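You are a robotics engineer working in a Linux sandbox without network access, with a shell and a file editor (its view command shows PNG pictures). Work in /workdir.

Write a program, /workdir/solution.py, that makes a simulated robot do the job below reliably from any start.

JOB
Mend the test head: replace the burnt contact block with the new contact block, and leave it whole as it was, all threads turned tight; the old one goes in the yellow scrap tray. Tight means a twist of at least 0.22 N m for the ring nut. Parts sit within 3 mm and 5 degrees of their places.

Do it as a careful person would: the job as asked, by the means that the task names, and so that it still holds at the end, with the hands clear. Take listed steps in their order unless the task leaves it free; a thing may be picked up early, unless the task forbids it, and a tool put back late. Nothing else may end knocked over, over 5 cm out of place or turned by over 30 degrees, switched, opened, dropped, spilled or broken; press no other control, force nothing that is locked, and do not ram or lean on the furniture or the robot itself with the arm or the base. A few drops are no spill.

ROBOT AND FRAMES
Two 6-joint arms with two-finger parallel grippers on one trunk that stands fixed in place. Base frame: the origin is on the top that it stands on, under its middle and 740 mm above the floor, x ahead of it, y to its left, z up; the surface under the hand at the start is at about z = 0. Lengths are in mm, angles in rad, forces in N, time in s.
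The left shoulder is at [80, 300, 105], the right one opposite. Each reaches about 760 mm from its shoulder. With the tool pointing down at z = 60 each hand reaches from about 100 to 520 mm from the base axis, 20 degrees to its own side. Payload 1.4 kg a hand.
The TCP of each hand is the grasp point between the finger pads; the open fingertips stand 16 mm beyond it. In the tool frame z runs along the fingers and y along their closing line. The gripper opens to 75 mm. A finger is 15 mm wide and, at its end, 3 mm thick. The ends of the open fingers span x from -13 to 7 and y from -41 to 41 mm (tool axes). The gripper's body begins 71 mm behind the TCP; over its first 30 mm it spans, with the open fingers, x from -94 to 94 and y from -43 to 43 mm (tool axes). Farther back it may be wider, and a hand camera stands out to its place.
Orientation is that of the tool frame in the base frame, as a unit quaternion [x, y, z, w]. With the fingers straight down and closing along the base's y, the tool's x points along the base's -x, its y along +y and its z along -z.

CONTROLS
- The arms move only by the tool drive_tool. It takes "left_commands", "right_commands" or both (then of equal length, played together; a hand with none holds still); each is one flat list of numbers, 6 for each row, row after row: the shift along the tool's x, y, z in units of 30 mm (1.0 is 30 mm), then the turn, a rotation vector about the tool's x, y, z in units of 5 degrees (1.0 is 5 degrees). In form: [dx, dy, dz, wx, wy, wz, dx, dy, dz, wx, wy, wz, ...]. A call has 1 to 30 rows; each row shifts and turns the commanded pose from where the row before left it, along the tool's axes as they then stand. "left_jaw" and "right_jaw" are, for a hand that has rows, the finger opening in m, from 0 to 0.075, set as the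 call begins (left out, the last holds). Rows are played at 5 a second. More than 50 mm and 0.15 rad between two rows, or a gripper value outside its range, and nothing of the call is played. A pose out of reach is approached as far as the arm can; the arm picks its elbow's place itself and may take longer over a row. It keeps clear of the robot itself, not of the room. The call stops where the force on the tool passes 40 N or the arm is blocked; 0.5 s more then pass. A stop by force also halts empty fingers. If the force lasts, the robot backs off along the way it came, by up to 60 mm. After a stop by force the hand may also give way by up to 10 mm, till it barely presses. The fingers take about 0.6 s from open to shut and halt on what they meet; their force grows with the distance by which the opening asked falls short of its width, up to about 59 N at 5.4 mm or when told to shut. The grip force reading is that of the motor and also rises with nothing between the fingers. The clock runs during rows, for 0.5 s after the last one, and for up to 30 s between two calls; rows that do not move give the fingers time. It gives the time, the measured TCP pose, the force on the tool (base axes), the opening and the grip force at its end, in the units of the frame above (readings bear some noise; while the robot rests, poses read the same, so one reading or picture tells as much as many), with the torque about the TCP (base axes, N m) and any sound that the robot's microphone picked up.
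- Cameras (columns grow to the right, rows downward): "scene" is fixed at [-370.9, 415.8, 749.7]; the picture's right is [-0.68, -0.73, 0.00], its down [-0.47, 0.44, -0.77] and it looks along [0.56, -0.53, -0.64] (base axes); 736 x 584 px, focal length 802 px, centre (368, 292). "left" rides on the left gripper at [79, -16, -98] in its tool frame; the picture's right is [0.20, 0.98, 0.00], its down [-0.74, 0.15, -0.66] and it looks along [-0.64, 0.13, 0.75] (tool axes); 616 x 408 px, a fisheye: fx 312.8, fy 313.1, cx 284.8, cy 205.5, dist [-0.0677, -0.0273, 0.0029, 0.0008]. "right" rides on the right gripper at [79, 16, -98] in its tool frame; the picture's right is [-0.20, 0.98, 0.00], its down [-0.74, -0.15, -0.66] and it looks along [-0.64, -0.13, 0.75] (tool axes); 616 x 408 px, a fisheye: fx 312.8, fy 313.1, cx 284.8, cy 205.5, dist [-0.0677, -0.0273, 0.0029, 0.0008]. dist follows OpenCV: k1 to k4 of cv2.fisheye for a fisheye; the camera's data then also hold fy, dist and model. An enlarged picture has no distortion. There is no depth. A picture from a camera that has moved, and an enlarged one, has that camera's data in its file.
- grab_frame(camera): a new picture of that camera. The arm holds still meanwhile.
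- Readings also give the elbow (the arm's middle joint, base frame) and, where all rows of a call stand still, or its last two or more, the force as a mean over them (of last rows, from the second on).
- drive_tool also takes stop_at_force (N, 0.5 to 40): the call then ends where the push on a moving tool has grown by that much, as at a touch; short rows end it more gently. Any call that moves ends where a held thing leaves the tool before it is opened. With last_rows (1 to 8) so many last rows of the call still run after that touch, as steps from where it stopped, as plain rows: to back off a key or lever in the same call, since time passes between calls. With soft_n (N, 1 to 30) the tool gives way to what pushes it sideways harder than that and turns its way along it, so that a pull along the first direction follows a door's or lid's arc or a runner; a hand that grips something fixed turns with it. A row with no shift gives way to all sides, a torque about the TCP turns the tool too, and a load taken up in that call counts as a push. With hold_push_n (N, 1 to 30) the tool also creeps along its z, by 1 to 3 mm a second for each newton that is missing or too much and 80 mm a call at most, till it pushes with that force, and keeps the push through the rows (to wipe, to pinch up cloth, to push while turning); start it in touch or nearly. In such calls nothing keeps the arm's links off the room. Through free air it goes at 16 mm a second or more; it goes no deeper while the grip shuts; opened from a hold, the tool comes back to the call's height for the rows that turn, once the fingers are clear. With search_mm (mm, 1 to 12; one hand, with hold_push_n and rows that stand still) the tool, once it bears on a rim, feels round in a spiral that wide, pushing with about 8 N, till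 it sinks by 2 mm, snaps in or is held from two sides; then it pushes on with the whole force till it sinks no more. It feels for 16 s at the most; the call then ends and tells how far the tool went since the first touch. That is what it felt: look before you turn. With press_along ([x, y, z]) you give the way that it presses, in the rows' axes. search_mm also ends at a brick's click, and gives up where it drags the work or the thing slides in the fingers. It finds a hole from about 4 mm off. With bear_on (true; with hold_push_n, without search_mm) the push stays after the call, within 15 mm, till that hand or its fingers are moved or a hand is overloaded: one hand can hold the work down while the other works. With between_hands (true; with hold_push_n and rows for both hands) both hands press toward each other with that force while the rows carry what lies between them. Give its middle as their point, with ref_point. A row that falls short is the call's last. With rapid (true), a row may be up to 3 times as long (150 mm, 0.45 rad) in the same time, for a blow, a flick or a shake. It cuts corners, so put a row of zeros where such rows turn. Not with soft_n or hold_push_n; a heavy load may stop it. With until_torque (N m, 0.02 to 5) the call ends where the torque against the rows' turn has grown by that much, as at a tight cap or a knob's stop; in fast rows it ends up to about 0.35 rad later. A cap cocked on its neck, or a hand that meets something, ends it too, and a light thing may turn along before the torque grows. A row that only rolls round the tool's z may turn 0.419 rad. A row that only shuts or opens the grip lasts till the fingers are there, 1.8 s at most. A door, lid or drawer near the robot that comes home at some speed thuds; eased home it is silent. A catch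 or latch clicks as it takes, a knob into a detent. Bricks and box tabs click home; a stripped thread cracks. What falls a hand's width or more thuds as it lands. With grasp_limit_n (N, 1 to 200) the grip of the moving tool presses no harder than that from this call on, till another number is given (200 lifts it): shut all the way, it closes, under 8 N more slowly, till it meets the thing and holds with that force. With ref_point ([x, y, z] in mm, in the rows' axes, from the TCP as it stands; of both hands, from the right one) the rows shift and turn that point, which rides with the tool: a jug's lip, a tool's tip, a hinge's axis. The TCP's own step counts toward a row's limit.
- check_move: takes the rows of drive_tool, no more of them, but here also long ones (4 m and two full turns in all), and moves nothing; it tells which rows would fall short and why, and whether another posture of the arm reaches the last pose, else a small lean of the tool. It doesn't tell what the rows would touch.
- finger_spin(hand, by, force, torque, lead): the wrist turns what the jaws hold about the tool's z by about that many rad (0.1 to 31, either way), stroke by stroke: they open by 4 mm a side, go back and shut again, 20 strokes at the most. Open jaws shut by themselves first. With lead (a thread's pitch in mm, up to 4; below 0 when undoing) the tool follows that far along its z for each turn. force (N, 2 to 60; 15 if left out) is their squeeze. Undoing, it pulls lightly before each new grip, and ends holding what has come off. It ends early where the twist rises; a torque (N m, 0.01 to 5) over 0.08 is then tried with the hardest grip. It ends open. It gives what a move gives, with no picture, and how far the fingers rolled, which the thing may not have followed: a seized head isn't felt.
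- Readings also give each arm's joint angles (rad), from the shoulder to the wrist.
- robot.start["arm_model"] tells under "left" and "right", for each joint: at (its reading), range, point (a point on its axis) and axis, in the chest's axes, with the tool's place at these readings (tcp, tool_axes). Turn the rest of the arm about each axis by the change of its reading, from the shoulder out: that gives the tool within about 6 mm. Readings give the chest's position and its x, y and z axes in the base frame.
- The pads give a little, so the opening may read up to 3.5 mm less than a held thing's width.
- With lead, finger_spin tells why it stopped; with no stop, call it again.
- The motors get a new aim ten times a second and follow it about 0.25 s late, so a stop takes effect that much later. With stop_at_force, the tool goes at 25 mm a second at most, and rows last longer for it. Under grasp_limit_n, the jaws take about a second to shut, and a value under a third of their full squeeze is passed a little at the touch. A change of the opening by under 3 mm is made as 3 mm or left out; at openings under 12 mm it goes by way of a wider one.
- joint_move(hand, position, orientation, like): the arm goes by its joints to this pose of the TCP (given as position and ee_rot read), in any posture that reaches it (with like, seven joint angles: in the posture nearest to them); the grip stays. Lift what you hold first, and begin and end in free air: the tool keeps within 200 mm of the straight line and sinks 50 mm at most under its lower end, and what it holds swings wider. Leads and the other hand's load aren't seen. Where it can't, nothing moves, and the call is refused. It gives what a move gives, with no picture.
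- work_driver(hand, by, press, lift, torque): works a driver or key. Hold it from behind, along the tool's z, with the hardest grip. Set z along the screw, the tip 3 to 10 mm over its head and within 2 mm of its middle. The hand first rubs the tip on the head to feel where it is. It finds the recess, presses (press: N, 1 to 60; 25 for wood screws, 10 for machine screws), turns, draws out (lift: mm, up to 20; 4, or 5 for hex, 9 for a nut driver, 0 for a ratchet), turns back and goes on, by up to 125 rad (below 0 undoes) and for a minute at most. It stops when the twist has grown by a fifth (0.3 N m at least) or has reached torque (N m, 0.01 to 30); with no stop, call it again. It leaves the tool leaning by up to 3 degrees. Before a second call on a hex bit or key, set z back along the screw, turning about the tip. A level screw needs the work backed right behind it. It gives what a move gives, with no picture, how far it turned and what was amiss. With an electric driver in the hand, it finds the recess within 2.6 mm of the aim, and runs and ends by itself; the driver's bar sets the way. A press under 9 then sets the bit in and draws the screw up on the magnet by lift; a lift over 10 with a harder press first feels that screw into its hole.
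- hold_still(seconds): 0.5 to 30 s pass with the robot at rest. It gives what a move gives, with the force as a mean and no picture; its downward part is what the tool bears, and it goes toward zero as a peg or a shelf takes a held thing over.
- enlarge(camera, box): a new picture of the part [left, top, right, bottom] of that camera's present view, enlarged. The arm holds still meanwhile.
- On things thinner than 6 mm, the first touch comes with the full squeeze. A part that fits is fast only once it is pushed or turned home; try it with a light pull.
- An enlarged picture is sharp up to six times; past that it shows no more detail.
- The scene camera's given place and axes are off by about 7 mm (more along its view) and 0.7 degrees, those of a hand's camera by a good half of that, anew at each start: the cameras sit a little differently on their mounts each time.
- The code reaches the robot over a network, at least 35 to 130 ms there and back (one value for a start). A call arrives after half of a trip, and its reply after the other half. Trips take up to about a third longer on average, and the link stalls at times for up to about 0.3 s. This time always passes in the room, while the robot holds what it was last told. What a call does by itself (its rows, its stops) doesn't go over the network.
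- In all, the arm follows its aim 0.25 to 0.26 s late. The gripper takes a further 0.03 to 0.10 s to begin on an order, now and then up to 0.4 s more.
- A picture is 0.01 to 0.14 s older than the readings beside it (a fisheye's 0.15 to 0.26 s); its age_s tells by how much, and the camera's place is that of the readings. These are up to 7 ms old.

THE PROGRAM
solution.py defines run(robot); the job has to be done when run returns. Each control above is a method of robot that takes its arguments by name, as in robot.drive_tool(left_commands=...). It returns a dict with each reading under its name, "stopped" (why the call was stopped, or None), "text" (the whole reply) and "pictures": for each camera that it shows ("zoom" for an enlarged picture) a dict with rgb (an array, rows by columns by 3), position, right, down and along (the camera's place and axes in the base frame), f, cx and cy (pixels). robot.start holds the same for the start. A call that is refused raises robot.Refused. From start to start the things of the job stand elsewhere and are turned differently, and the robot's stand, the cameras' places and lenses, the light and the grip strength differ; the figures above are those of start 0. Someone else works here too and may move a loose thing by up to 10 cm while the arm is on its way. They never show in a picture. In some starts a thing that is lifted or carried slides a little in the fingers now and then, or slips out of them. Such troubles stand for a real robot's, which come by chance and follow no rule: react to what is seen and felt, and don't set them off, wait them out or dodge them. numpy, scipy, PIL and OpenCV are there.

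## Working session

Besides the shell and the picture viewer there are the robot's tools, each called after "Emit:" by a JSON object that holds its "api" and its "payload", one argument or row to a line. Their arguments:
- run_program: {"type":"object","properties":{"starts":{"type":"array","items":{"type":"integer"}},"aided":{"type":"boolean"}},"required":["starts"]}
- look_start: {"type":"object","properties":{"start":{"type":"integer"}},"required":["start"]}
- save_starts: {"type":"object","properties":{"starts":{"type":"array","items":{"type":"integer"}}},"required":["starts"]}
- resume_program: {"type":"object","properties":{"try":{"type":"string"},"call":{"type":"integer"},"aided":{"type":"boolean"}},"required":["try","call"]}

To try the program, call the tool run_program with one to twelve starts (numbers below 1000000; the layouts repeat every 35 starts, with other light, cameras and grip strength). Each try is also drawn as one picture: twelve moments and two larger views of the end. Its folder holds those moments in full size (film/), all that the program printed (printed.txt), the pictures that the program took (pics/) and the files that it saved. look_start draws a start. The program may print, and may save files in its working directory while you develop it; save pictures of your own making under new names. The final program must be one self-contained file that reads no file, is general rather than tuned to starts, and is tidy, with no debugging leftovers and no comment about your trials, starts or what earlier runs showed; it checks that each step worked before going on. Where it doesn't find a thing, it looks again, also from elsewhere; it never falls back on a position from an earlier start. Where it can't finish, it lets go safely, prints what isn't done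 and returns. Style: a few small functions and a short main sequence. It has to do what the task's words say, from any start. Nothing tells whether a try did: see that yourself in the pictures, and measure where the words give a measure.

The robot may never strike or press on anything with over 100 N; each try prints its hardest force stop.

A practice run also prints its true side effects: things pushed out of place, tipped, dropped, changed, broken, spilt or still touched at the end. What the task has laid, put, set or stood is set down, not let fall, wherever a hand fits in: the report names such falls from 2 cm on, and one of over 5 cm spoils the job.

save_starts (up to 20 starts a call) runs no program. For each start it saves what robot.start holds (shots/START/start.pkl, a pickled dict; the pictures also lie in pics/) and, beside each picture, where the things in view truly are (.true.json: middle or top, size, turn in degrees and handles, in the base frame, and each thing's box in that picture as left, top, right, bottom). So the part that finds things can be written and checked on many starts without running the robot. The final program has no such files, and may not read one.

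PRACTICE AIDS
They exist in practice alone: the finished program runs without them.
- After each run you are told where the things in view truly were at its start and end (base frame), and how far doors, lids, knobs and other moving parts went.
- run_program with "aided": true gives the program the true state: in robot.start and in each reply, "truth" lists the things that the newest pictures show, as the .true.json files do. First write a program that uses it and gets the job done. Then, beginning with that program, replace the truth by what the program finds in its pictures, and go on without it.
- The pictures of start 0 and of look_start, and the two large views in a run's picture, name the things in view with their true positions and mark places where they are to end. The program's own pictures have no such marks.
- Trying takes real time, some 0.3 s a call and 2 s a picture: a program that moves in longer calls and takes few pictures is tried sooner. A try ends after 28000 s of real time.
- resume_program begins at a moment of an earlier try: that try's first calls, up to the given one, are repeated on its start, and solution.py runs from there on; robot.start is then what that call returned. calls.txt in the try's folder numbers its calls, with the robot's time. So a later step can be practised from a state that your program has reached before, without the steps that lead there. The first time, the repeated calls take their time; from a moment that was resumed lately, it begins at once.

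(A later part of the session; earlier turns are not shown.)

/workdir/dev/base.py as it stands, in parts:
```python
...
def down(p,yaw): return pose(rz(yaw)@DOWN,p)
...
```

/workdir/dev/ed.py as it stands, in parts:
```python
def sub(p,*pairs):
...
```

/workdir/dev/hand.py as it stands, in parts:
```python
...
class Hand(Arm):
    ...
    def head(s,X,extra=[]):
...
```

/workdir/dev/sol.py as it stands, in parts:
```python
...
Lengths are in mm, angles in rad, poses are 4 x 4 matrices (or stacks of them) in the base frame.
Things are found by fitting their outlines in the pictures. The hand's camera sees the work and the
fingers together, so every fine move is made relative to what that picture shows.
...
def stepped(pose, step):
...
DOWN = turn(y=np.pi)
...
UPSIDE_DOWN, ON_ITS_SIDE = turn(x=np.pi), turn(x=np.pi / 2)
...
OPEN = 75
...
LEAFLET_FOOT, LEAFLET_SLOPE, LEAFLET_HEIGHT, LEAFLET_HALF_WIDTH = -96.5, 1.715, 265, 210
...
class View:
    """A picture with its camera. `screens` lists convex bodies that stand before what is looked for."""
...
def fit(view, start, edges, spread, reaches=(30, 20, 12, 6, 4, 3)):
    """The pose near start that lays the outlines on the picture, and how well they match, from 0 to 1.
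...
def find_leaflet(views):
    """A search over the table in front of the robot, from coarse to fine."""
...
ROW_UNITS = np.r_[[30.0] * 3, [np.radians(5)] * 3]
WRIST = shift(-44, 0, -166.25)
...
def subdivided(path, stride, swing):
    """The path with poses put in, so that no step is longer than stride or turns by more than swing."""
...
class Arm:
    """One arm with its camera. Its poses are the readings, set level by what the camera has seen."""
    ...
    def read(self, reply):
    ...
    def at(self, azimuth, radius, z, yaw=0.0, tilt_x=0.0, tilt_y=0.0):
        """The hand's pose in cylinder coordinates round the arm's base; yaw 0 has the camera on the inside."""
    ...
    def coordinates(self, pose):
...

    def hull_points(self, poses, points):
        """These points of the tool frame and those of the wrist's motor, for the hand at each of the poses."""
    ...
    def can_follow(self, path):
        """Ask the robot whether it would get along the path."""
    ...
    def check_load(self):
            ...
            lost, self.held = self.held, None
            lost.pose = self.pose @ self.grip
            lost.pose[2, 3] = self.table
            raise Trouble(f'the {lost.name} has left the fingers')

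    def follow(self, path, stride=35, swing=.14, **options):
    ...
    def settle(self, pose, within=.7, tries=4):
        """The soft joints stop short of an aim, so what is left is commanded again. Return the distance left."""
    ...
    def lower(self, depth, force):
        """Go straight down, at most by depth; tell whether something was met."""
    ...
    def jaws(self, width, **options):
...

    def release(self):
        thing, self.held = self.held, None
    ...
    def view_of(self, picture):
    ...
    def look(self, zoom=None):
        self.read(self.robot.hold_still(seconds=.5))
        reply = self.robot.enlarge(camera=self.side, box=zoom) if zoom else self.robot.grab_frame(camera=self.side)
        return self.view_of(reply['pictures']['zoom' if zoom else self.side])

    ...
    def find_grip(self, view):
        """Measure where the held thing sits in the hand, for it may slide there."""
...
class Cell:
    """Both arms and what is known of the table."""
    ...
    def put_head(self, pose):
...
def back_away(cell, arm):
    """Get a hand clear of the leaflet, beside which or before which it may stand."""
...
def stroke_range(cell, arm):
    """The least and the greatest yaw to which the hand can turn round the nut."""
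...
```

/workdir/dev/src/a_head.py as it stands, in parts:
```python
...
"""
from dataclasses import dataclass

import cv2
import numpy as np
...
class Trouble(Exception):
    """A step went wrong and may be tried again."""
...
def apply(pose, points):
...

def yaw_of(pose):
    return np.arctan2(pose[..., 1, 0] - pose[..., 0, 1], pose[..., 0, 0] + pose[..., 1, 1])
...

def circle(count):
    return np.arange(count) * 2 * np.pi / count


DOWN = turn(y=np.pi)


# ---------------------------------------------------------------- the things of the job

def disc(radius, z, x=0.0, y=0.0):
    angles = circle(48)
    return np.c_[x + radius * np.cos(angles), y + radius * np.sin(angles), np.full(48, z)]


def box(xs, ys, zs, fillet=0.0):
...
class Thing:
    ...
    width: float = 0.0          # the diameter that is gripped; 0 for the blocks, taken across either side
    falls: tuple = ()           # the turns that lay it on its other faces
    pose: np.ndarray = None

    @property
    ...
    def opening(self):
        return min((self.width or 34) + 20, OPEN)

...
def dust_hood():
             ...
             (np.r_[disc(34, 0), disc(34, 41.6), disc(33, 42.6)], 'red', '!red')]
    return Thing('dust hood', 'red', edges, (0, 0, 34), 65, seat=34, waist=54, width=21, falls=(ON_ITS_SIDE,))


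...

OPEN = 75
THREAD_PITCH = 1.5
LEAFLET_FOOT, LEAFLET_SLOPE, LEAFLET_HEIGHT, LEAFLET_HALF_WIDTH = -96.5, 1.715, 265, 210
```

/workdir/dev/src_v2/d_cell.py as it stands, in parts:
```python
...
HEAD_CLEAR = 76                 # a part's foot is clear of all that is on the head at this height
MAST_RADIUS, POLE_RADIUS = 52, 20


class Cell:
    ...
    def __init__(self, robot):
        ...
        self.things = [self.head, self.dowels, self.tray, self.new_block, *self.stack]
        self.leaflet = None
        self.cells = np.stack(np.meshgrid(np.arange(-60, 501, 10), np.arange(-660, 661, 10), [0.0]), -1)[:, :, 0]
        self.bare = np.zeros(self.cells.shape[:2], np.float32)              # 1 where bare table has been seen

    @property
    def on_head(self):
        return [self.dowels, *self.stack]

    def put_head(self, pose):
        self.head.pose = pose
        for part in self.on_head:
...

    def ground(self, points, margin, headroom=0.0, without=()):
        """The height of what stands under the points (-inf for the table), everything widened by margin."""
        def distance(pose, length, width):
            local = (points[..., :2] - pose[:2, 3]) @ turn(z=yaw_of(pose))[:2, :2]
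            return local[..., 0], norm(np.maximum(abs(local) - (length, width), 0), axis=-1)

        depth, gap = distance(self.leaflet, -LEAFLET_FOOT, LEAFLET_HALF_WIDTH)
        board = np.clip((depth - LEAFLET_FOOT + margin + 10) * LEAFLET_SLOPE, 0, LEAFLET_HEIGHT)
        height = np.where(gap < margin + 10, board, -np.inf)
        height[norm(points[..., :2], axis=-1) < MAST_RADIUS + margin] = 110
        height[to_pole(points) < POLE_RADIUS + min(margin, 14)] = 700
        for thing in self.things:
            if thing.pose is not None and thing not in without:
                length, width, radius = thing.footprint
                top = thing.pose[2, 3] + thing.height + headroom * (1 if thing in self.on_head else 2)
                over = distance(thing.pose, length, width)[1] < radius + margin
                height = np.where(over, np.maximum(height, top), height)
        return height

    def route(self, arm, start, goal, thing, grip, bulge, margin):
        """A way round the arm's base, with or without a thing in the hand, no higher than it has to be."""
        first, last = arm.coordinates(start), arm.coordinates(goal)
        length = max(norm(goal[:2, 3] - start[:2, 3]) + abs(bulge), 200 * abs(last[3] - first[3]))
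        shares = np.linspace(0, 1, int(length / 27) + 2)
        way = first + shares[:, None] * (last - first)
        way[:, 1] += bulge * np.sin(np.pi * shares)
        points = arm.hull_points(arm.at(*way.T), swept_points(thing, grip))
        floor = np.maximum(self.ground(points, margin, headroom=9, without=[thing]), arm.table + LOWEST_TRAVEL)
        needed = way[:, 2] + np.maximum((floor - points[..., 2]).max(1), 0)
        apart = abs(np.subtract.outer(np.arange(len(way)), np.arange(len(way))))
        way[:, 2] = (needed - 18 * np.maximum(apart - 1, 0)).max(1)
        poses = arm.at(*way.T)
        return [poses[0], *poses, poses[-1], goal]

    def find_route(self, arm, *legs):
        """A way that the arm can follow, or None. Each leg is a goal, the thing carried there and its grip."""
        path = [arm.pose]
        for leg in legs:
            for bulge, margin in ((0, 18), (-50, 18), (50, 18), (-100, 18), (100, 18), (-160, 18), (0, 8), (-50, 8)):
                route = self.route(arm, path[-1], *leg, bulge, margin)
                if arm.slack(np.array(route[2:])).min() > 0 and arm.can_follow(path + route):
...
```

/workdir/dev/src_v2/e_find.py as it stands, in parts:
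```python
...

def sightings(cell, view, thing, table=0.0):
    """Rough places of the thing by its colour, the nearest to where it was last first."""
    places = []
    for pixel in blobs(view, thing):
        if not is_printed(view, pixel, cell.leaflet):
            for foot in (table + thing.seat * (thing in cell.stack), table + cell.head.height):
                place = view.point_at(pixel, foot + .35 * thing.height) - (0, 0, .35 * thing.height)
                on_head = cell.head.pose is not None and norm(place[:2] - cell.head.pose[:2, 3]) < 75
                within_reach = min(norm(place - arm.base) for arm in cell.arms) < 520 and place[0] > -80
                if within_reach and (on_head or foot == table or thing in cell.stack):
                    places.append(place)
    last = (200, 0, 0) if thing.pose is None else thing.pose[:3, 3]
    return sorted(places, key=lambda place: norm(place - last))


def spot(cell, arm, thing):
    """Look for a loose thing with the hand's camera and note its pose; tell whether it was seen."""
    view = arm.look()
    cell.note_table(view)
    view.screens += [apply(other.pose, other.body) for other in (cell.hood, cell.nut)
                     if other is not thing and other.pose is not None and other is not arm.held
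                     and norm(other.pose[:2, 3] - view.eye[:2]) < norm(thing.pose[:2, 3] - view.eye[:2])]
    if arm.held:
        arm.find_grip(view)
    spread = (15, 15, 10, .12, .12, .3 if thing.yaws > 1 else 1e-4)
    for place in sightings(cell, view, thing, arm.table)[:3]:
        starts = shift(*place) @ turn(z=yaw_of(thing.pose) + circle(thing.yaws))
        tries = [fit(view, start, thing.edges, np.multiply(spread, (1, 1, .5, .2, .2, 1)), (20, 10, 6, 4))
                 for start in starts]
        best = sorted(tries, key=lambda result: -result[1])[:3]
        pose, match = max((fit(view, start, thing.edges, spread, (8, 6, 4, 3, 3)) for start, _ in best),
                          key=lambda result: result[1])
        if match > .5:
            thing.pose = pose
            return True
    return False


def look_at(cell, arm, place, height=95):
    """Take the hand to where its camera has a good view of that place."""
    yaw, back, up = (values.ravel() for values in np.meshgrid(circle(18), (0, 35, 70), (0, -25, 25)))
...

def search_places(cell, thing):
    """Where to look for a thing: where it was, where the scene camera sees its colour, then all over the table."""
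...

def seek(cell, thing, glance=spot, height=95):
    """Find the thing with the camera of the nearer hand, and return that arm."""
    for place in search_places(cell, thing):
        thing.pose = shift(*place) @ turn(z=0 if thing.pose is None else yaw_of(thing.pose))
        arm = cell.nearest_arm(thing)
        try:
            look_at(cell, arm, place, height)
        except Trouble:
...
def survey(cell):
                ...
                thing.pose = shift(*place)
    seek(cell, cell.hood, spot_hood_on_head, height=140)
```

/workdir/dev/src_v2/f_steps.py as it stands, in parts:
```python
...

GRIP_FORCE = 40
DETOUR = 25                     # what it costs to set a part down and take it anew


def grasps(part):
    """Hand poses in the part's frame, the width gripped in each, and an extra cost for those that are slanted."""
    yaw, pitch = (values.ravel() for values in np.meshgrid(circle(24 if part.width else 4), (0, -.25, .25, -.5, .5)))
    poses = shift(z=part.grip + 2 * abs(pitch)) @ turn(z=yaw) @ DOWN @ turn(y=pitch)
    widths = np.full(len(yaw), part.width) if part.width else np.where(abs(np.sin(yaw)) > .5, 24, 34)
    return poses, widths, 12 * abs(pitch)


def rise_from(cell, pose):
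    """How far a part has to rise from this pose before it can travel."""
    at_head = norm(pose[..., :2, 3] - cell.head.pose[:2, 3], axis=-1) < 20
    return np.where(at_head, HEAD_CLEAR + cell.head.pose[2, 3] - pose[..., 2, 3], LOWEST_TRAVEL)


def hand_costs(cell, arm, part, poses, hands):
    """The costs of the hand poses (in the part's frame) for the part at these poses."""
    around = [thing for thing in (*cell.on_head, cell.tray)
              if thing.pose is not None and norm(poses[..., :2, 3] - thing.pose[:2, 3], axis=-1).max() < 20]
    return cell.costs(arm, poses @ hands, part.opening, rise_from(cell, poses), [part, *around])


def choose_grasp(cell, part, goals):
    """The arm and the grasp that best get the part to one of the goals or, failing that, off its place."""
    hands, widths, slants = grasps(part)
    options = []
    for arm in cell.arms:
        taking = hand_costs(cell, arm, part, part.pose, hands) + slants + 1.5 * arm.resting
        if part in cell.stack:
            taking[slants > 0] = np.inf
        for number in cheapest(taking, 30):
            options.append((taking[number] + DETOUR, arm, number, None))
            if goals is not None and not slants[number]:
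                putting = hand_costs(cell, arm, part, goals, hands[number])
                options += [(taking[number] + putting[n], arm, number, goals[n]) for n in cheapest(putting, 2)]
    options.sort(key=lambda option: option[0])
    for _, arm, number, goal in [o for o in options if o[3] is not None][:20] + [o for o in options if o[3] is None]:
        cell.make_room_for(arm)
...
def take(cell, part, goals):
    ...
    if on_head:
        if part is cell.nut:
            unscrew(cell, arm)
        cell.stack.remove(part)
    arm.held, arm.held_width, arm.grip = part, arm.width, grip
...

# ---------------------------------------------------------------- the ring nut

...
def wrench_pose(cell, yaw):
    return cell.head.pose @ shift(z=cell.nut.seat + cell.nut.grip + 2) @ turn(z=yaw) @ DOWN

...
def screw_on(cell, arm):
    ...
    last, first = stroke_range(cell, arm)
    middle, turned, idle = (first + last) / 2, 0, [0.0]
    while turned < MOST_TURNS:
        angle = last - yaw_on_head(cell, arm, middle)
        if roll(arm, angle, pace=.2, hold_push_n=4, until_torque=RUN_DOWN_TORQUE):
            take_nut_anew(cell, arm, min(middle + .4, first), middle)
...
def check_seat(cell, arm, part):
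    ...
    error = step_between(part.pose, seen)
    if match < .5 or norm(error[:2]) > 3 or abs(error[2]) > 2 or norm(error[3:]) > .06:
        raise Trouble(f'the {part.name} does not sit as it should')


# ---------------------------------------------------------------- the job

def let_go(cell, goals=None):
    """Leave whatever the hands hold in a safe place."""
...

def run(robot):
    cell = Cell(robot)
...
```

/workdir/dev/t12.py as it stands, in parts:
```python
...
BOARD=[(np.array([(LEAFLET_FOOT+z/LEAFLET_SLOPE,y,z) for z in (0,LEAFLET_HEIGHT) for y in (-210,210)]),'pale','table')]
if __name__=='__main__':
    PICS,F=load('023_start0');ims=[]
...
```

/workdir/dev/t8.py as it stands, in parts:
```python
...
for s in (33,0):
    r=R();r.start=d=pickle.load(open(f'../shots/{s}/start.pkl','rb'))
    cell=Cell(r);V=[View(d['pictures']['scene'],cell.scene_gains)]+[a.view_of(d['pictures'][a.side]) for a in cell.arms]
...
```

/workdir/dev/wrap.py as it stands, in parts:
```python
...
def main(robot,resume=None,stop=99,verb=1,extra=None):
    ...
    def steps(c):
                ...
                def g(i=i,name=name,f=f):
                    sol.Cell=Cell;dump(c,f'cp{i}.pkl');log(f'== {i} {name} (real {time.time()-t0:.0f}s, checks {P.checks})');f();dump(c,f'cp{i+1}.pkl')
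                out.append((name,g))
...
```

```bash
cd /workdir/dev; python3 - <<'E'
from ed import sub
sub('a_head',
("""    falls: tuple = ()           # the turns that lay it on its other faces
""","""    falls: tuple = ()           # the turns that lay it on its other faces
    most_pitch: float = np.pi   # how far from its axis the fingers may come at it
"""),
("""    @property
    def upright(self):""","""    @property
    def top(self):
        return apply(self.pose, np.r_[self.body, [(0, 0, self.height)]])[:, 2].max()

    @property
    def upright(self):"""),
("return min((self.width or 34) + 20, OPEN)","return np.clip(self.width + 20, HALF_OPEN, OPEN)"),
("waist=54, width=21, falls=(ON_ITS_SIDE,))","waist=54, width=21,\n                 falls=(ON_ITS_SIDE,), most_pitch=.8)"),
("OPEN = 75\n","OPEN, HALF_OPEN = 75, 54\n"),
("""def yaw_of(pose):""","""def attitude(pose):
    return shift(*-pose[:3, 3]) @ pose


def yaw_of(pose):"""),
("""def circle(count):
    return np.arange(count) * 2 * np.pi / count
""","""def circle(count):
    return np.arange(count) * 2 * np.pi / count


def combinations(*values):
    return [grid.ravel() for grid in np.meshgrid(*values)]


def to_line(points, start, end):
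    \"\"\"The distance of the points from the line between start and end.\"\"\"
    line, offset = np.subtract(end, start), points - start
    share = np.clip((offset * line).sum(-1) / (line * line).sum(-1), 0, 1)
    return norm(offset - share[..., None] * line, axis=-1)
"""))
sub('c_arm',
("""    def hull_points(self, poses, points):""","""    def clearance(self, poses, balls):
        \"\"\"How far these balls on the tool and the wrist's motor stay from both bases, the mast and its pole.\"\"\"
        wrist = poses @ WRIST
        heading = turn(z=self.azimuth(wrist))
        motor = apply(heading, [(64, 0, -8)]) + wrist[..., None, :3, 3]
        middles, radii = np.concatenate([apply(poses, balls[:, :3]), motor], -2), np.r_[balls[:, 3], 36]
        shoulder, other_base = self.base + apply(heading, [(15, 0, 107)]), self.base * (1, -1, 1)
        body = [(self.base, shoulder, 49), (shoulder, self.base + (0, 0, 250), 10),
                (other_base, other_base + (0, 0, 300), 60), ((0, 0, 0), (0, 0, 44), 47), ((0, 0, 70), (-190, 0, 670), 22)]
        return np.min([to_line(middles, start, end) - radius - radii for start, end, radius in body], (0, -1))

    def awkwardness(self, poses, balls):
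        \"\"\"A cost for hand poses near the joints' limits or the robot's own body; inf for the impossible.\"\"\"
        slack, clearance = self.slack(poses), self.clearance(poses, balls)
        costs = .12 / np.maximum(slack, .02) + np.maximum(30 - clearance, 0) ** 2 / 100
        return np.where((slack > 0) & (clearance > -12), costs, np.inf)

    def hull_points(self, poses, points):"""),
("""            lost.pose = self.pose @ self.grip
            lost.pose[2, 3] = self.table
""","""            lost.pose = self.pose @ self.grip
"""),
("""    def release(self):""","""    def open_to(self, width):
        if not self.held and abs(self.width - width) > 3:
            self.jaws(width)

    def release(self):"""),
("""        self.read(self.robot.hold_still(seconds=.5))
""","""        self.read(self.robot.hold_still(seconds=.5))
        self.check_load()
"""))
s=open('src/d_cell.py').read()
s=s.replace("MAST_RADIUS, POLE_RADIUS = 52, 20\n","""LEAFLET_DOUBT = 22              # how far the leaflet may stand from where it is seen
DETOURS = np.transpose(combinations(*[[0, -25, 25, -50, 50, -75, 75, -100, 100]] * 2))     # across and along the arm
""")
a=s.index('    def ground(');
s=s[:a]+'''    def ground(self, points, margin, headroom=0.0, without=()):
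        """The height of what stands under the points (-inf for the table), everything widened by margin."""
        def distance(middle, yaw, length, width):
            local = (points[..., :2] - middle[:2]) @ turn(z=yaw)[:2, :2]
            beyond = abs(local) - (length, width)
            return local[..., 0], norm(np.maximum(beyond, 0), axis=-1) + np.minimum(beyond.max(-1), 0)

        depth, gap = distance(self.leaflet[:3, 3], yaw_of(self.leaflet), -LEAFLET_FOOT, LEAFLET_HALF_WIDTH)
        board = np.clip((depth - LEAFLET_FOOT + margin + LEAFLET_DOUBT) * LEAFLET_SLOPE, 0, LEAFLET_HEIGHT)
        height = np.where(gap < margin + LEAFLET_DOUBT, board, -np.inf)
        for thing in self.things:
            if thing.pose is not None and thing not in without:
                length, width, radius = thing.footprint
                gap = distance(thing.middle, yaw_of(thing.pose), length, width)[1] - radius
                over = (abs(gap + 2) - 2 if thing is self.tray else gap) < margin
                top = thing.top + headroom * (1 if thing in self.on_head else 2)
                height = np.where(over, np.maximum(height, top), height)
        return height

    def route(self, arm, start, goal, load):
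        """The best way for the hand with its load, round things rather than over them; None if there is none."""
        first, last = arm.coordinates(start), arm.coordinates(goal)
        count = int(max(norm(goal[:2, 3] - start[:2, 3]), 200 * norm(last[3:] - first[3:])) / 25) + 4
        azimuth, radius, z, *turns = np.linspace(first, last, count).T[..., None]
        z[1:-1] = z.min()
        from_ends = np.minimum(np.arange(count), np.arange(count)[::-1])[:, None, None]

        def raised(detours, extra=0):
            """The poses at these detours, as high as they have to be, and whether the load hangs over something."""
            poses = arm.at(azimuth + detours[..., 0] / radius, radius + detours[..., 1], z, *turns)
            points = arm.hull_points(poses, load.points)
            ground = self.ground(points, np.minimum(4 + 5 * from_ends, 18) + extra, 9, [load.thing])
            floor = np.maximum(ground, arm.table + np.minimum(25 + 10 * from_ends, LOWEST_TRAVEL))
            over = np.isfinite(ground[..., :len(load.rim)]).any(-1)
            return shift(z=np.maximum((floor - points[..., 2]).max(-1), 0)) @ poses, over

        (poses, _), (roomy, over) = raised(DETOURS), raised(DETOURS, 20)
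        costs = arm.awkwardness(poses, load.balls) / 2 + poses[..., 2, 3] / 10 + roomy[..., 2, 3] / 25 + 2 * over
        chain = cheapest_chain(poses[..., :2, 3], costs)
        if chain is None:
            return None
        detours = DETOURS[chain].astype(float)
        detours[1:-1] = (detours[:-2] + 2 * detours[1:-1] + detours[2:]) / 4
        path = raised(detours[:, None])[0][:, 0]
        apart = abs(np.subtract.outer(np.arange(count), np.arange(count)))
        path[:, 2, 3] = (path[:, 2, 3] - 18 * np.maximum(apart - 1, 0)).max(1)
        return [*path, path[-1], goal] if arm.slack(path[1:]).min() > 0 else None

    def find_route(self, arm, *legs):
        """A way that the arm can follow, or None. Each leg is a goal and the load that is taken there."""
        path = [arm.pose]
        for goal, load in legs:
            route = self.route(arm, path[-1], goal, load)
            if not route or not arm.can_follow(path + route):
                return None
            path += route
        return path[1:]

    def go(self, arm, goals, costs):
        """Go to the cheapest of the goals that can be reached, and return its number."""
        for number in cheapest(costs, 25):
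            path = self.find_route(arm, (goals[number], Load(arm, arm.width, arm.held, arm.grip)))
            if path:
                if arm.follow(path):
                    raise Trouble(f'the {arm.side} arm was stopped on its way')
                return number
        raise Trouble(f'no way was found for the {arm.side} arm')

    def rest(self, arm):
        if not arm.resting:
            azimuth, radius = combinations([.6, .9, .3, 1.2], [235, 200, 270])
            goals = arm.at(azimuth * arm.outward, radius, 135)
            self.go(arm, goals, self.costs(arm, goals, OPEN) + np.arange(len(goals)))
            arm.resting = True

    def make_room_for(self, arm):
        self.rest(self.arms[arm is self.arms[0]])

    def travel(self, arm, goals, costs):
        self.make_room_for(arm)
        return self.go(arm, goals, costs)

    def costs(self, arm, poses, width, rise=0.0, without=()):
        """How awkward these hand poses are, from which the hand also has to rise; inf for the impossible."""
        balls = hand_balls(width, arm.outward)
        costs = np.maximum(arm.awkwardness(poses, balls), arm.awkwardness(shift(z=rise) @ poses, balls))
        possible = np.isfinite(costs)
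        points = arm.hull_points(poses[possible], hand_points(width))
        touching, close = ((self.ground(points, margin, without=[arm.held, *without]) > points[..., 2] - 2).any(-1)
                           for margin in (3, 14))
        costs[possible] += np.where(touching, np.inf, 2.0 * close)
        return costs


class Load:
    """The room that a hand takes up, with the thing that it may hold, as points and as balls in the tool frame."""

    def __init__(self, arm, width, thing=None, grip=None):
        self.thing, self.rim, self.balls = thing, np.zeros((0, 3)), hand_balls(width, arm.outward)
        if thing:
            radius = norm(thing.footprint)
            self.rim = apply(grip, np.r_[disc(radius, 0)[::6], disc(radius, thing.height)[::12]])
            self.balls = np.r_[self.balls, [(*self.rim.mean(0), radius)]]
        self.points = np.r_[self.rim, hand_points(width)]


def cheapest(costs, count):
    return [number for number in np.argsort(costs)[:count] if np.isfinite(costs[number])]


def cheapest_chain(places, costs):
    """One place of each row, from the first of the first row to the first of the last, in short steps."""
    total, choices = np.where(np.arange(costs.shape[1]), np.inf, 0), []
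    for before, after, cost in zip(places, places[1:], costs[1:]):
        strides = norm(after[:, None] - before, axis=-1)
        options = total + np.where(strides < 42, (strides / 25) ** 2, np.inf)
        choices.append(options.argmin(1))
        total = options.min(1) + cost
    chain = [0]
    for choice in reversed(choices):
        chain.insert(0, choice[chain[0]])
    return chain if np.isfinite(total[0]) else None
'''
open('src/d_cell.py','w').write(s)

s=open('src/e_find.py').read()
a=s.index('def sightings');b=s.index('def search_places')
s=s[:a]+'''def sightings(cell, view, thing, table=0.0):
    """Rough places of the thing by its colour, on the table or on the head, the nearest to its last one first."""
    places = []
    for pixel in blobs(view, thing):
        if not is_printed(view, pixel, cell.leaflet):
            for foot in [thing.seat] if thing in cell.stack else [0, cell.head.height, 60]:
                place = view.point_at(pixel, table + foot + .35 * thing.height) - (0, 0, .35 * thing.height)
                on_head = cell.head.pose is not None and norm(place[:2] - cell.head.pose[:2, 3]) < 75
                within_reach = min(norm(place - arm.base) for arm in cell.arms) < 520 and place[0] > -80
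                if within_reach and (on_head or not foot or thing in cell.stack):
                    places.append(place)
    last = (200, 0, 0) if thing.pose is None else thing.pose[:3, 3]
    return sorted(places, key=lambda place: norm(place - last))


def best_fit(view, thing, places, attitudes):
    """The pose that matches best, and how well, when the thing is tried in each attitude at each place."""
    middles = shift(*np.transpose(places)) @ shift(z=thing.height / 2)
    starts = (middles[:, None] @ attitudes.reshape(-1, 4, 4)).reshape(-1, 4, 4) @ shift(z=-thing.height / 2)
    twist = .3 if thing.yaws > 1 else 1e-4
    rough = sorted((fit(view, start, thing.edges, (15, 15, 10, .06, .06, twist), (20, 10, 6, 4)) for start in starts),
                   key=lambda result: -result[1])
    return max((fit(view, start, thing.edges, (15, 15, 10, .15, .15, twist), (12, 8, 6, 4, 3, 3))
                for start, _ in rough[:5]), key=lambda result: result[1])


def spot(cell, arm, thing):
    """Look for a loose thing with the hand's camera and note how it lies; tell whether it was seen."""
    view = arm.look()
    cell.note_table(view)
    view.screens += [apply(other.pose, other.body) for other in (cell.hood, cell.nut)
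                     if other is not thing and other is not arm.held
                     and norm(other.middle - view.eye) < norm(thing.middle - view.eye)]
    if arm.held:
        arm.find_grip(view)
    places = sightings(cell, view, thing, arm.table)[:4]
    upright = turn(z=yaw_of(thing.pose) + circle(thing.yaws))
    fallen = [turn(z=circle(max(thing.yaws, 12))) @ fall for fall in thing.falls]
    pose, match = None, 0.0
    for attitudes in (attitude(thing.pose), upright, np.array(fallen)):
        if places and len(attitudes) and match < .85:
            other, other_match = best_fit(view, thing, places, attitudes)
            if other_match > match + .05:
                pose, match = other, other_match
    if match > .5:
        thing.pose = pose
    return match > .5


def look_at(cell, arm, place):
    """Take the hand to where its camera has a good view of that place."""
    yaw, back, up = combinations(circle(18), (0, 35, 70), (0, -25, 25))
    goals = shift(*place) @ shift(z=95 + up) @ turn(z=arm.azimuth(shift(*place)) + yaw) @ DOWN @ shift(back)
    if arm.width < HALF_OPEN:
        arm.open_to(HALF_OPEN)
    cell.travel(arm, goals, cell.costs(arm, goals, arm.width) + abs(wrap(yaw)) + back / 25 + abs(up) / 15)


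'''+s[b:]
open('src/e_find.py','w').write(s)
sub('e_find',("def seek(cell, thing, glance=spot, height=95):","def seek(cell, thing, glance=spot):"),
("        thing.pose = shift(*place) @ turn(z=0 if thing.pose is None else yaw_of(thing.pose))\n","        thing.pose = shift(*place) @ (np.eye(4) if thing.pose is None else attitude(thing.pose))\n"),
("look_at(cell, arm, place, height)","look_at(cell, arm, place)"),
("spot_hood_on_head, height=140)","spot_hood_on_head)"))

s=open('src/f_steps.py').read()
a=s.index('GRIP_FORCE = 40');b=s.index('# ---------------------------------------------------------------- the ring nut')
s=s[:a]+'''GRIP_FORCE = 40
RELAY = 25                      # what it costs to set a part down and take it anew


def grasps(part, pose):
    """The hand poses (in the part's frame) that can grip the part when it lies on something at that pose."""
    yaw, pitch = combinations(circle(24 if part.width else 4), wrap(circle(48)))
    hands = pose @ shift(z=part.waist) @ turn(z=yaw) @ DOWN @ turn(y=pitch) @ shift(z=-9)
    heights = apply(hands, hand_points(part.opening))[..., 2] - part.lowest(pose)
    lift = np.maximum(2.5 - heights[:, :FINGERTIPS].min(1), 0)
    usable = (heights.min(1) + lift > 2.4) & (lift < 8) & (abs(hands[:, 2, 1]) < .35) & (abs(pitch) <= part.most_pitch)
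    return (inv(pose) @ shift(z=lift) @ hands)[usable]


def stances(part, hands):
    """For each grasp, the most upright pose in which the part can be put on a floor without the hand touching it."""
    leans = np.array(sorted(wrap(circle(72)), key=abs))
    closing_line = hands[:, None, :3, 1] * (1, 1, 0)
    poses = turn(*np.moveaxis(closing_line * leans[:, None], -1, 0))
    poses = shift(z=-part.lowest(poses)) @ poses
    heights = apply(poses @ hands[:, None], hand_points(part.opening))[..., 2]
    heights[..., :FINGERTIPS] += 6
    return poses[np.arange(len(hands)), (heights.min(-1) > 1.5).argmax(1)]


def slant_costs(part, pose, hands):
    """A cost for each grasp: how far from upright it leaves the part, and how slanted the hand is."""
    return 40 * tilt_of(stances(part, hands)) + 12 * tilt_of(pose @ hands @ DOWN)


def rise_from(cell, pose):
    """How far a part has to rise from this pose before it can travel."""
    at_head = norm(pose[..., :2, 3] - cell.head.pose[:2, 3], axis=-1) < 20
    return np.maximum(at_head * (HEAD_CLEAR + cell.head.pose[2, 3] - pose[..., 2, 3]), 25)


def hand_costs(cell, arm, part, poses, hands):
    """The costs of the hand poses (in the part's frame) for the part at these poses."""
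    from_head = norm(apply(poses, [(0, 0, part.waist)])[..., :2] - cell.head.pose[:2, 3], axis=-1).max()
    under = [cell.head] * bool(from_head < 55) + cell.on_head * bool(from_head < 20)
    return cell.costs(arm, poses @ hands, part.opening, rise_from(cell, poses), [part, *under])


def delivery_costs(cell, arm, part, goals, hands):
    """As hand_costs, for the places where a part ends up; these take an upright hand."""
    return hand_costs(cell, arm, part, goals, hands) + np.where(tilt_of(goals @ hands @ DOWN) < .12, 0, np.inf)


def choose_grasp(cell, part, goals):
    """The arm and the grasp that best get the part to one of the goals or, failing that, off its place."""
    hands = grasps(part, part.pose)
    slants = tilt_of(part.pose @ hands @ DOWN)
    if part in cell.stack:
        hands, slants = hands[slants < .12], slants[slants < .12]
    setting_down = slant_costs(part, part.pose, hands) + RELAY
    misses = np.reshape(cell.failed_grasps, (-1, 1, 4, 4)) - part.pose @ hands
    repeats = (norm(misses * (50, 50, 50, 1), axis=(-2, -1)) < 30).sum(0)
    direct, relayed = [], []
    for arm in cell.arms:
        taking = hand_costs(cell, arm, part, part.pose, hands) + 1.5 * arm.resting + 8 * repeats
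        relayed += [((taking + setting_down)[n], arm, n, None) for n in cheapest(taking + setting_down, 15)]
        for number in cheapest(taking + 12 * slants, 30) if goals is not None else []:
            costs = taking[number] + delivery_costs(cell, arm, part, goals, hands[number])
            direct += [(costs[n], arm, number, goals[n]) for n in cheapest(costs, 2)]
    for _, arm, number, goal in sorted(sorted(direct, key=first_of)[:12] + relayed, key=first_of):
        cell.make_room_for(arm)
        legs = [(part.pose @ hands[number], Load(arm, part.opening))]
        if goal is not None:
            legs.append((goal @ hands[number], Load(arm, part.opening, part, inv(hands[number]))))
        if cell.find_route(arm, *legs):
            return arm, hands[number]
    raise Trouble(f'no hand can take the {part.name}')


def first_of(option):
    return option[0]


def reach_for(cell, part, goals):
    """Bring a hand over the part and measure it from there; return the arm and the grasp."""
    for _ in range(4):
        arm, hand = choose_grasp(cell, part, goals)
        expected = part.pose
        cell.failed_grasps.append(expected @ hand)
        arm.open_to(part.opening)
        cell.travel(arm, shift(z=[35, 28]) @ expected @ hand, np.zeros(2))
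        if part in cell.stack:
            see_head(cell, arm, rough=True)
        elif not spot(cell, arm, part):
            raise Trouble(f'the {part.name} is no longer there')
        change = step_between(expected, part.pose)
        if norm(change[:3]) < 30 and norm(change[3:]) < .25 and arm.can_follow(shift(z=[22, 0]) @ part.pose @ hand):
            return arm, hand
    raise Trouble(f'the hand does not get at the {part.name}')


def close_on(arm, part, width):
    arm.jaws(0, grasp_limit_n=GRIP_FORCE)
    if not -4 < arm.width - width < 2.5:
        arm.jaws(part.opening)
        raise Trouble(f'the fingers did not close on the {part.name}')


def take(cell, part, goals=None):
    """Get the part into the hand that can best bring it to one of the goals, and return that arm."""
    arm, hand = reach_for(cell, part, goals)
    width, goal = part.width or 2 * abs(hand[:3, 1]) @ part.footprint, part.pose @ hand
    arm.open_to(min(width + 20, OPEN))
    arm.settle(shift(z=22) @ goal, within=1.5, tries=2)
    met = arm.follow([goal], stop_at_force=8) and arm.pose[2, 3] - goal[2, 3] > 4
    if met or arm.settle(goal, within=1, tries=2) > 6:
        arm.lift(25)
        raise Trouble(f'the fingers did not get down beside the {part.name}')
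    close_on(arm, part, width)
    grip = inv(arm.pose) @ part.pose
    if part in cell.stack:
        if part is cell.nut:
            unscrew(cell, arm)
        cell.stack.remove(part)
    arm.held, arm.held_width, arm.grip = part, arm.width, grip
    cell.failed_grasps.clear()
    arm.lift(rise_from(cell, arm.pose @ arm.grip))
    return arm


def parking_places(cell, arm, part):
    """Places on bare table for the part, away from everything else, and a cost for each."""
    radius = max(part.footprint) + 22
    kernel = cv2.getStructuringElement(cv2.MORPH_ELLIPSE, (int(radius / 5) | 1,) * 2).astype(np.float32)
    doubt = 1 - cv2.filter2D(cell.bare, -1, kernel / kernel.sum(), borderType=cv2.BORDER_CONSTANT)
    places, doubt = cell.cells[::2, ::2].reshape(-1, 3), doubt[::2, ::2].ravel()
    to_base = norm(places - arm.base, axis=1)
    costs = 60 * doubt + norm(places - cell.head.pose[:3, 3], axis=1) / 120 + abs(to_base - 270) / 80
    costs += np.maximum(200 - norm(places, axis=1), 0) / 20 + np.where((to_base < 170) | (to_base > 420), np.inf, 0)
    rooms = [(radius, np.inf), (radius + 28, 1.5), (radius + 45, .7)] + [(radius + 80, 3)] * (not part.upright)
    for room, cost in rooms:
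        costs[np.isfinite(cell.ground(places, room, without=[part]))] += cost
    best = cheapest(costs, 40)
    return shift(*places[best, :2].T, arm.table), costs[best]


def set_down(cell, arm, poses, costs):
    """Carry the held part to the cheapest of the poses and let go of it once it stands."""
    part, hand = arm.held, inv(arm.grip)
    number = cell.travel(arm, shift(z=30) @ poses @ hand, costs + hand_costs(cell, arm, part, poses, hand))
    arm.find_grip(arm.look())
    goal = poses[number] @ inv(arm.grip)
    arm.settle(shift(z=22) @ goal, within=3, tries=2)
    if not arm.lower(45, force=5):
        raise Trouble(f'nothing was felt under the {part.name}')
    if arm.pose[2, 3] - goal[2, 3] > 14:
        cell.bare[norm(cell.cells - poses[number][:3, 3], axis=-1) < 50] = 0
        raise Trouble(f'something is in the way of the {part.name}')
    arm.release()
    arm.lift(25)


def onward_costs(cell, part, poses, goals):
    """What it will cost to take the part from each of these poses, to stand it up or to bring it to a goal."""
    hands = grasps(part, poses[0])
    slants = slant_costs(part, poses[0], hands)
    best, costs = cheapest(slants, 4), []
    for arm in cell.arms:
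        rest = slants[best] - slants.min()
        if goals is not None and tilt_of(poses[0]) < .1:
            rest = delivery_costs(cell, arm, part, goals[:, None], hands[best]).min(0)
        costs.append(hand_costs(cell, arm, part, poses[:, None], hands[best]) + rest)
    return np.minimum(np.min(costs, (0, 2)), RELAY)


def park(cell, arm, goals=None):
    """Set the held part down on the table, as upright as can be and so that it can be taken on from there."""
    part = arm.held
    places, costs = parking_places(cell, arm, part)
    stance = stances(part, inv(arm.grip)[None])[0]
    poses, costs = (places[:, None] @ turn(z=circle(12)) @ stance).reshape(-1, 4, 4), np.repeat(costs, 12)
    if not part.width or tilt_of(stance) > 1:
        costs += onward_costs(cell, part, poses, goals)
    set_down(cell, arm, poses, costs)


def in_tray(cell):
    """Poses in the middle of the tray for the burnt block, the same side up as it lies."""
    if cell.tray.pose is None:
        seek(cell, cell.tray)
    lying = attitude(cell.old_block.pose)
    return cell.tray.pose @ shift(z=4 - cell.old_block.lowest(lying)) @ turn(z=circle(12)) @ lying


def is_scrapped(cell):
    return (abs(apply(inv(cell.tray.pose), [cell.old_block.middle])[0]) < (52, 40, 30)).all()


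def lay_in_tray(cell, arm):
    """Carry the held block to the tray, making sure of its place on the way, and set it down."""
    for _ in range(3):
        expected, hand = cell.tray.pose, inv(arm.grip)
        cell.travel(arm, shift(z=50) @ in_tray(cell) @ hand, hand_costs(cell, arm, arm.held, in_tray(cell), hand))
        if not spot(cell, arm, cell.tray):
            seek(cell, cell.tray)
        elif norm(cell.tray.middle - apply(expected, [(0, 0, 11)])) < 25:
            set_down(cell, arm, in_tray(cell), np.zeros(12))
            arm.lift(20)
            return
    raise Trouble('the tray was not reached')


'''+s[b:]
a=s.index('def let_go');b=s.index('def run(')
s=s[:a]+'''def let_go(cell):
    """Leave whatever the hands hold in a safe place."""
    for arm in cell.arms:
        if arm.held:
            park(cell, arm)
        elif not arm.resting:
            arm.jaws(arm.width + 16)


def fetch(cell, part, goals):
    """Take the part and return the arm; or, if that grip won't get it to a goal, lay it ready and return None."""
    arm = take(cell, part, goals)
    if np.isfinite(delivery_costs(cell, arm, part, goals, inv(arm.grip))).any():
        return arm
    park(cell, arm, goals)
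    return None


def set_aside(cell, part):
    park(cell, take(cell, part))
    return part.upright


def scrap(cell, block):
    goals = in_tray(cell)
    if is_scrapped(cell):
        return True
    arm = fetch(cell, block, goals)
    if arm:
        lay_in_tray(cell, arm)
    return arm and spot(cell, arm, block) and is_scrapped(cell)


def put_on(cell, part):
    arm = fetch(cell, part, on_seat(cell, part))
    if arm:
        fit_on(cell, arm)
    return part in cell.stack


def persist(cell, step, part):
    """Do the step with the part. After any trouble, set the part down, look for it and begin again."""
    for attempt in range(14):
        try:
            if attempt:
                let_go(cell)
            if part not in cell.stack:
                seek(cell, part)
            if step(cell, part):
                return
        except Trouble as trouble:
            print(f'Trying again: {trouble}.')
    raise Unfinished(f'the {part.name} could not be brought to its place')


def steps(cell):
    plan = ([('take off', set_aside, part) for part in (cell.hood, cell.nut, cell.plate)]
            + [('scrap', scrap, cell.old_block)]
            + [('put on', put_on, part) for part in (cell.new_block, cell.plate, cell.nut, cell.hood)])
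    return [('find the parts', partial(survey, cell))] + [(f'{verb} the {part.name}', partial(persist, cell, step, part))
                                                          for verb, step, part in plan]


'''+s[b:]
open('src/f_steps.py','w').write(s)
sub('a_head',("from dataclasses import dataclass\n","from dataclasses import dataclass\nfrom functools import partial\n"),
("OPEN, HALF_OPEN = 75, 54\n","OPEN, HALF_OPEN = 75, 54\nFINGERTIPS = 6                  # so many of the hand's points, the first, are its fingertips\n"))
sub('d_cell',("        self.leaflet = None\n","        self.leaflet = None\n        self.failed_grasps = []\n"))
sub('f_steps',("shift(z=cell.nut.seat + cell.nut.grip + 2)","shift(z=cell.nut.seat + cell.nut.waist + 13)"),
("""    if part is cell.nut:
        screw_on(cell, arm)
""","""    if part is cell.nut:
        screw_on(cell, arm)
"""),
("""    middle, turned, idle = (first + last) / 2, 0, [0.0]
""","""    middle, turned, idle = (first + last) / 2, 0, [0.0]
    if tilt_of(arm.pose @ DOWN) > .07:
        first = take_nut_anew(cell, arm, first, middle)
"""),
("""    if match < .5 or norm(error[:2]) > 3 or abs(error[2]) > 2 or norm(error[3:]) > .06:
""","""    if match < .5 or norm(error[:2]) > 3 or abs(error[2]) > 2 or norm(error[3:]) > .06:
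        if part is not cell.nut:
            cell.stack.remove(part)
"""))
E
./build.sh; sed -n '/== 5/,/== 6/p' ../runs/023_start21/log.txt | cut -c1-150 | sed -n 10,30p
```

```text
[191 248]   travel right [100.9 -57.1  58.7] y5.2 t12.4 miss [1.4 1.6 2.7] cost 0.0 rank 0
[193 249]   spot new contact block True [ 99.  -57.4   1.5] y-87.0 t2.0 m1.00 #23
[198 257]   closed 23.4 [ 2.3 -0.3 19.9] y90.0 t14.8
[201 263]   travel right [ 182.7 -191.4  105.4] y93.3 t14.0 miss [4.9 0.1 2.3] cost 2.4 rank 0
[203 264]   grip [-1.3  1.4 19.5] y90.8 t14.5 m0.91 #24
[203 264]   head [ 180.7 -197.9    1.2] y4.0 t0.0 m0.95 #24 lean [0.5 0.6] held [ 4.5  5.2 84.7] y-1.4 t2.2
[206 268]   grip [-1.4  1.3 19.6] y90.7 t14.5 m0.63 #25
[206 268]   head [ 180.2 -197.5    1.4] y4.1 t0.0 m0.93 #25 lean [0.9 0.7] held [-0.6 -2.7 73.6] y-0.1 t0.2
[209 271]   grip [-1.3  1.1 19.3] y91.0 t14.5 m0.68 #26
[209 271]   head [ 180.  -197.2    1.8] y4.1 t0.0 m0.93 #26 lean [0.9 0.7] held [-0.   0.2 59.1] y0.1 t0.2
[210 273]   lower True [ 179.7 -196.9   45.4] y4.2 t0.2 [-0.2, -0.8, 0.7]
[214 277]   head [ 180.1 -197.3    1.6] y4.1 t0.0 m0.93 #27 lean [0.9 0.7] 
[214 277] TROUBLE the new contact block does not sit as it should
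Trying again: the new contact block does not sit as it should.
[217 278]  grasp new contact block right [ 0.  0. 19.] y90.0 t0.0 24
[220 281]   travel right [ 180.9 -195.5  104. ] y93.9 t0.8 miss [1.8 1.  4.4] cost 0.0 rank 0
[222 282]   head [ 180.9 -196.8    0.3] y3.7 t0.0 m0.90 #28 lean [ 0.4 -0.3] 
[227 289]   closed 23.4 [-1.   0.3 18. ] y89.9 t0.2
[230 292]   travel right [ 180.1 -197.4  103.5] y93.5 t0.7 miss [-0.8  0.1  1.2] cost 2.5 rank 0
[232 293]   grip [-1.8 -1.1 19. ] y90.0 t0.4 m0.96 #29
[232 293]   head [ 180.7 -196.4    0.4] y3.9 t0.0 m0.89 #29 lean [ 0.2 -0.1] held [ 1.1  0.  84.2] y-0.4 t0.4
```

```bash
cd /workdir/dev; cat > t7.py <<'E'
"""offline planning test with true poses"""
from sol import *
from t12 import truth
import pickle,json,sys,time
np.set_printoptions(precision=0,suppress=True,linewidth=170)
class R: pass
Arm.can_follow=lambda s,p:s.clearance(np.array(subdivided(p,10,.1)),hand_balls(54,s.outward)).min()>-2
def drive(s,rows,**k):
    for r in rows: s.reading=stepped(s.reading,r*ROW_UNITS)
    s.resting=False
Arm.drive=drive
def setup(s):
    r=R();r.start=d=pickle.load(open(f'../shots/{s}/start.pkl','rb'));th=truth(s)
    cell=Cell(r);V=[View(d['pictures']['scene'],cell.scene_gains)]+[a.view_of(d['pictures'][a.side]) for a in cell.arms]
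    P=lambda n,z=0:shift(*th[n]['centre'][:2],z)@turn(z=np.radians(th[n]['yaw']+90))
    cell.leaflet=find_leaflet(V);cell.put_head(P('dust'))
    for v in V: cell.note_table(v)
    for a in cell.arms: back_away(cell,a)
    for a in cell.arms: cell.rest(a)
    cell.leaflet=P('leaflet');cell.tray.pose=P('yellow')@turn(z=np.pi/2);cell.new_block.pose=P('new',th['new']['centre'][2]-10)
    return cell
if __name__=='__main__':
  for s in map(int,sys.argv[1:]) if sys.argv[1:] else range(35):
    o=f'{s}';t0=time.time()
    try:
        cell=setup(s)
        for part in (cell.hood,cell.nut,cell.plate,cell.old_block,cell.new_block):
            goals=None
            if part is cell.old_block: goals=in_tray(cell)
            if part is cell.new_block: goals=on_seat(cell,part);o+=f' @{part.pose[:2,3]}'
            a,h=choose_grasp(cell,part,goals)
            c=hand_costs(cell,a,part,part.pose,h[None])[0]
            o+=f' |{a.side[0]} {np.degrees(yaw_of(h@DOWN)):.0f} t{np.degrees(tilt_of(h@DOWN)):.0f} c{c:.1f}'
            if goals is not None: o+=f'>{delivery_costs(cell,a,part,goals,h).min():.1f}'
            if part is cell.nut: r0=a.reading;a.reading=part.pose@h;o+=f' {np.diff(np.degrees(stroke_range(cell,a)))}';a.reading=r0
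            if part in cell.stack: cell.stack.remove(part);part.pose=None
    except Trouble as t: o+=f' TROUBLE {t}'
    print(o,f'{time.time()-t0:.0f}s',flush=True)
E
python3 t7.py
```

```text
0 |r 0 t0 c0.7 |r 0 t0 c0.4 [241.] |r 0 t0 c0.4 |r 0 t0 c0.4>0.2 @[186. 132.] |l -90 t0 c0.3>0.6 5s
1 |l -165 t0 c0.7 |l -150 t0 c0.4 [241.] |l -150 t0 c0.4 |r 0 t0 c0.5>0.3 @[ 22. 117.] |l 0 t0 c0.9>0.4 3s
2 |l 30 t0 c0.8 |l 15 t0 c0.4 [241.] |l 15 t0 c0.4 |r 0 t0 c0.4>0.2 @[255. 145.] |l 0 t0 c0.3>0.4 4s
3 |l -45 t0 c0.7 |l -90 t0 c0.4 [249.] |l -90 t0 c0.4 |r 180 t0 c0.8>0.2 @[186. -59.] |r 0 t0 c0.3>0.9 3s
4 |l -45 t0 c1.0 |l -15 t0 c0.5 [241.] |l -15 t0 c0.4 |l 0 t0 c0.4>0.5 @[ 58. 115.] |l -90 t0 c0.2>0.4 3s
5 |l -45 t0 c0.7 |l -90 t0 c0.4 [249.] |l -90 t0 c0.4 |r 180 t0 c0.8>0.2 @[263. 201.] |l -90 t0 c0.3>0.4 4s
6 |r 165 t0 c0.7 |r 150 t0 c0.4 [241.] |r 150 t0 c0.4 |r 0 t0 c0.4>0.3 @[229.  99.] |r -0 t0 c1.4>0.4 4s
7 |l -45 t0 c0.7 |l -90 t0 c0.4 [249.] |l -90 t0 c0.4 |r 180 t0 c0.8>0.2 @[333. 256.] |l -0 t0 c0.4>0.4 4s
8 |r 45 t0 c1.0 |r 15 t0 c0.5 [241.] |r 15 t0 c0.4 |r 0 t0 c0.4>0.2 @[179. -82.] |r 90 t0 c0.3>0.4 2s
9 |l -45 t0 c0.7 |l -90 t0 c0.4 [249.] |l -90 t0 c0.4 |l -90 t0 c0.4>0.5 @[239. 312.] |l -0 t0 c1.1>0.4 4s
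10 |l -45 t0 c0.7 |l -90 t0 c0.4 [249.] |l -90 t0 c0.4 |l -90 t0 c0.4>0.5 @[310. 104.] |l 180 t0 c0.3>1.6 4s
11 |l 30 t0 c0.8 |l 15 t0 c0.4 [241.] |l 15 t0 c0.4 |r 0 t0 c0.4>0.2 @[ 69. 151.] |l 180 t0 c0.2>0.9 4s
12 |l -45 t0 c1.0 |l -15 t0 c0.5 [241.] |l -15 t0 c0.4 |l 0 t0 c0.4>0.6 @[103. 509.] |l 90 t0 c0.2>17.2 2s
13 |l 30 t0 c0.8 |l 15 t0 c0.4 [241.] |l 15 t0 c0.4 |r 0 t0 c0.4>0.2 @[292.   0.] |l 90 t0 c0.5>inf 3s
14 |l -45 t0 c0.7 |l -90 t0 c0.4 [249.] |l -90 t0 c0.4 |r 180 t0 c0.8>0.2 @[228. 354.] |l 180 t0 c0.2>1.6 3s
15 |l -45 t0 c0.7 |l -90 t0 c0.4 [249.] |l -90 t0 c0.4 |l -90 t0 c0.4>0.5 @[187. 228.] |l -90 t0 c0.6>0.4 4s
16 |r 45 t0 c0.7 |r 90 t0 c0.4 [249.] |r 90 t0 c0.4 |r 90 t0 c0.4>0.2 @[ 12. 100.] |r 0 t0 c3.1>0.4 5s
17 |l 30 t0 c0.8 |l 15 t0 c0.4 [241.] |l 15 t0 c0.4 |r 0 t0 c0.4>0.2 @[ 94. 123.] |l 180 t0 c0.3>0.9 4s
18 |l -45 t0 c0.7 |l -90 t0 c0.4 [249.] |l -90 t0 c0.4 |r 180 t0 c0.8>0.2 @[293. 277.] |l -0 t0 c0.4>0.4 4s
19 |l -45 t0 c0.7 |l -90 t0 c0.4 [249.] |l -90 t0 c0.4 |r 180 t0 c0.8>0.2 @[273. 301.] |l -90 t0 c3.3>0.4 3s
20 |l -45 t0 c0.7 |l -90 t0 c0.4 [249.] |l -90 t0 c0.4 |r 180 t0 c0.8>0.2 @[310.  76.] |l 180 t0 c0.4>1.6 4s
21 |r 45 t0 c1.0 |r 15 t0 c0.5 [241.] |r 15 t0 c0.4 |r 0 t0 c0.4>0.2 @[ 98. -59.] |r 90 t0 c6.8>0.4 4s
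22 |r 45 t0 c0.7 |r 90 t0 c0.4 [249.] |r 90 t0 c0.4 |r 90 t0 c0.4>0.2 @[233. 141.] |l 180 t0 c0.2>0.8 2s
23 |l -45 t0 c1.0 |l -15 t0 c0.5 [241.] |l -15 t0 c0.4 |l 0 t0 c0.4>0.3 @[195. 350.] |l -0 t0 c3.4>0.4 4s
24 |r 45 t0 c1.0 |r 15 t0 c0.5 [241.] |r 15 t0 c0.4 |r 0 t0 c0.4>0.3 @[ 34. -78.] |r 180 t30 c5.4>inf 4s
25 |l -45 t0 c0.7 |l -90 t0 c0.4 [249.] |l -90 t0 c0.4 |r 180 t0 c0.8>0.2 @[333.  67.] |r 0 t0 c2.8>0.9 5s
26 |l -165 t0 c0.7 |l -150 t0 c0.4 [241.] |l -150 t0 c0.4 |r 0 t0 c0.5>0.2 @[280.  70.] |l 0 t0 c2.4>0.4 3s
27 |l 30 t0 c0.8 |l 15 t0 c0.4 [241.] |l 15 t0 c0.4 |r 0 t0 c0.4>0.2 @[ 97. 133.] |l 180 t0 c0.6>0.9 3s
28 |l 30 t0 c0.8 |l 15 t0 c0.4 [241.] |l 15 t0 c0.4 |r 0 t0 c0.4>0.3 @[278. 185.] |l -90 t0 c1.8>0.4 5s
29 |r 45 t0 c1.0 |r 15 t0 c0.5 [241.] |r 15 t0 c0.4 |r 0 t0 c0.4>0.6 @[  62. -111.] |r -0 t0 c0.2>0.4 3s
30 |r 165 t0 c0.7 |r 150 t0 c0.4 [241.] |r 150 t0 c0.4 |r 0 t0 c0.4>0.3 @[ 51. 135.] |l -90 t0 c2.9>0.6 2s
31 |l -45 t0 c0.7 |l -90 t0 c0.4 [249.] |l -90 t0 c0.4 |r 180 t0 c0.8>0.2 @[287. 139.] |l 180 t0 c2.3>1.6 4s
32 |l -45 t0 c0.7 |l -90 t0 c0.4 [249.] |l -90 t0 c0.4 |r 180 t0 c0.8>0.2 @[264. 234.] |l 0 t0 c0.2>0.4 2s
33 |l 0 t0 c0.7 |l 0 t0 c0.4 [241.] |l 0 t0 c0.4 |r 0 t0 c0.4>0.2 @[  9. 174.] |r 90 t0 c3.0>0.6 2s
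34 |l -45 t0 c1.0 |l -15 t0 c0.5 [241.] |l -15 t0 c0.4 |l 0 t0 c0.4>0.4 @[ 49. 487.] |l -90 t0 c0.2>0.4 3s
```

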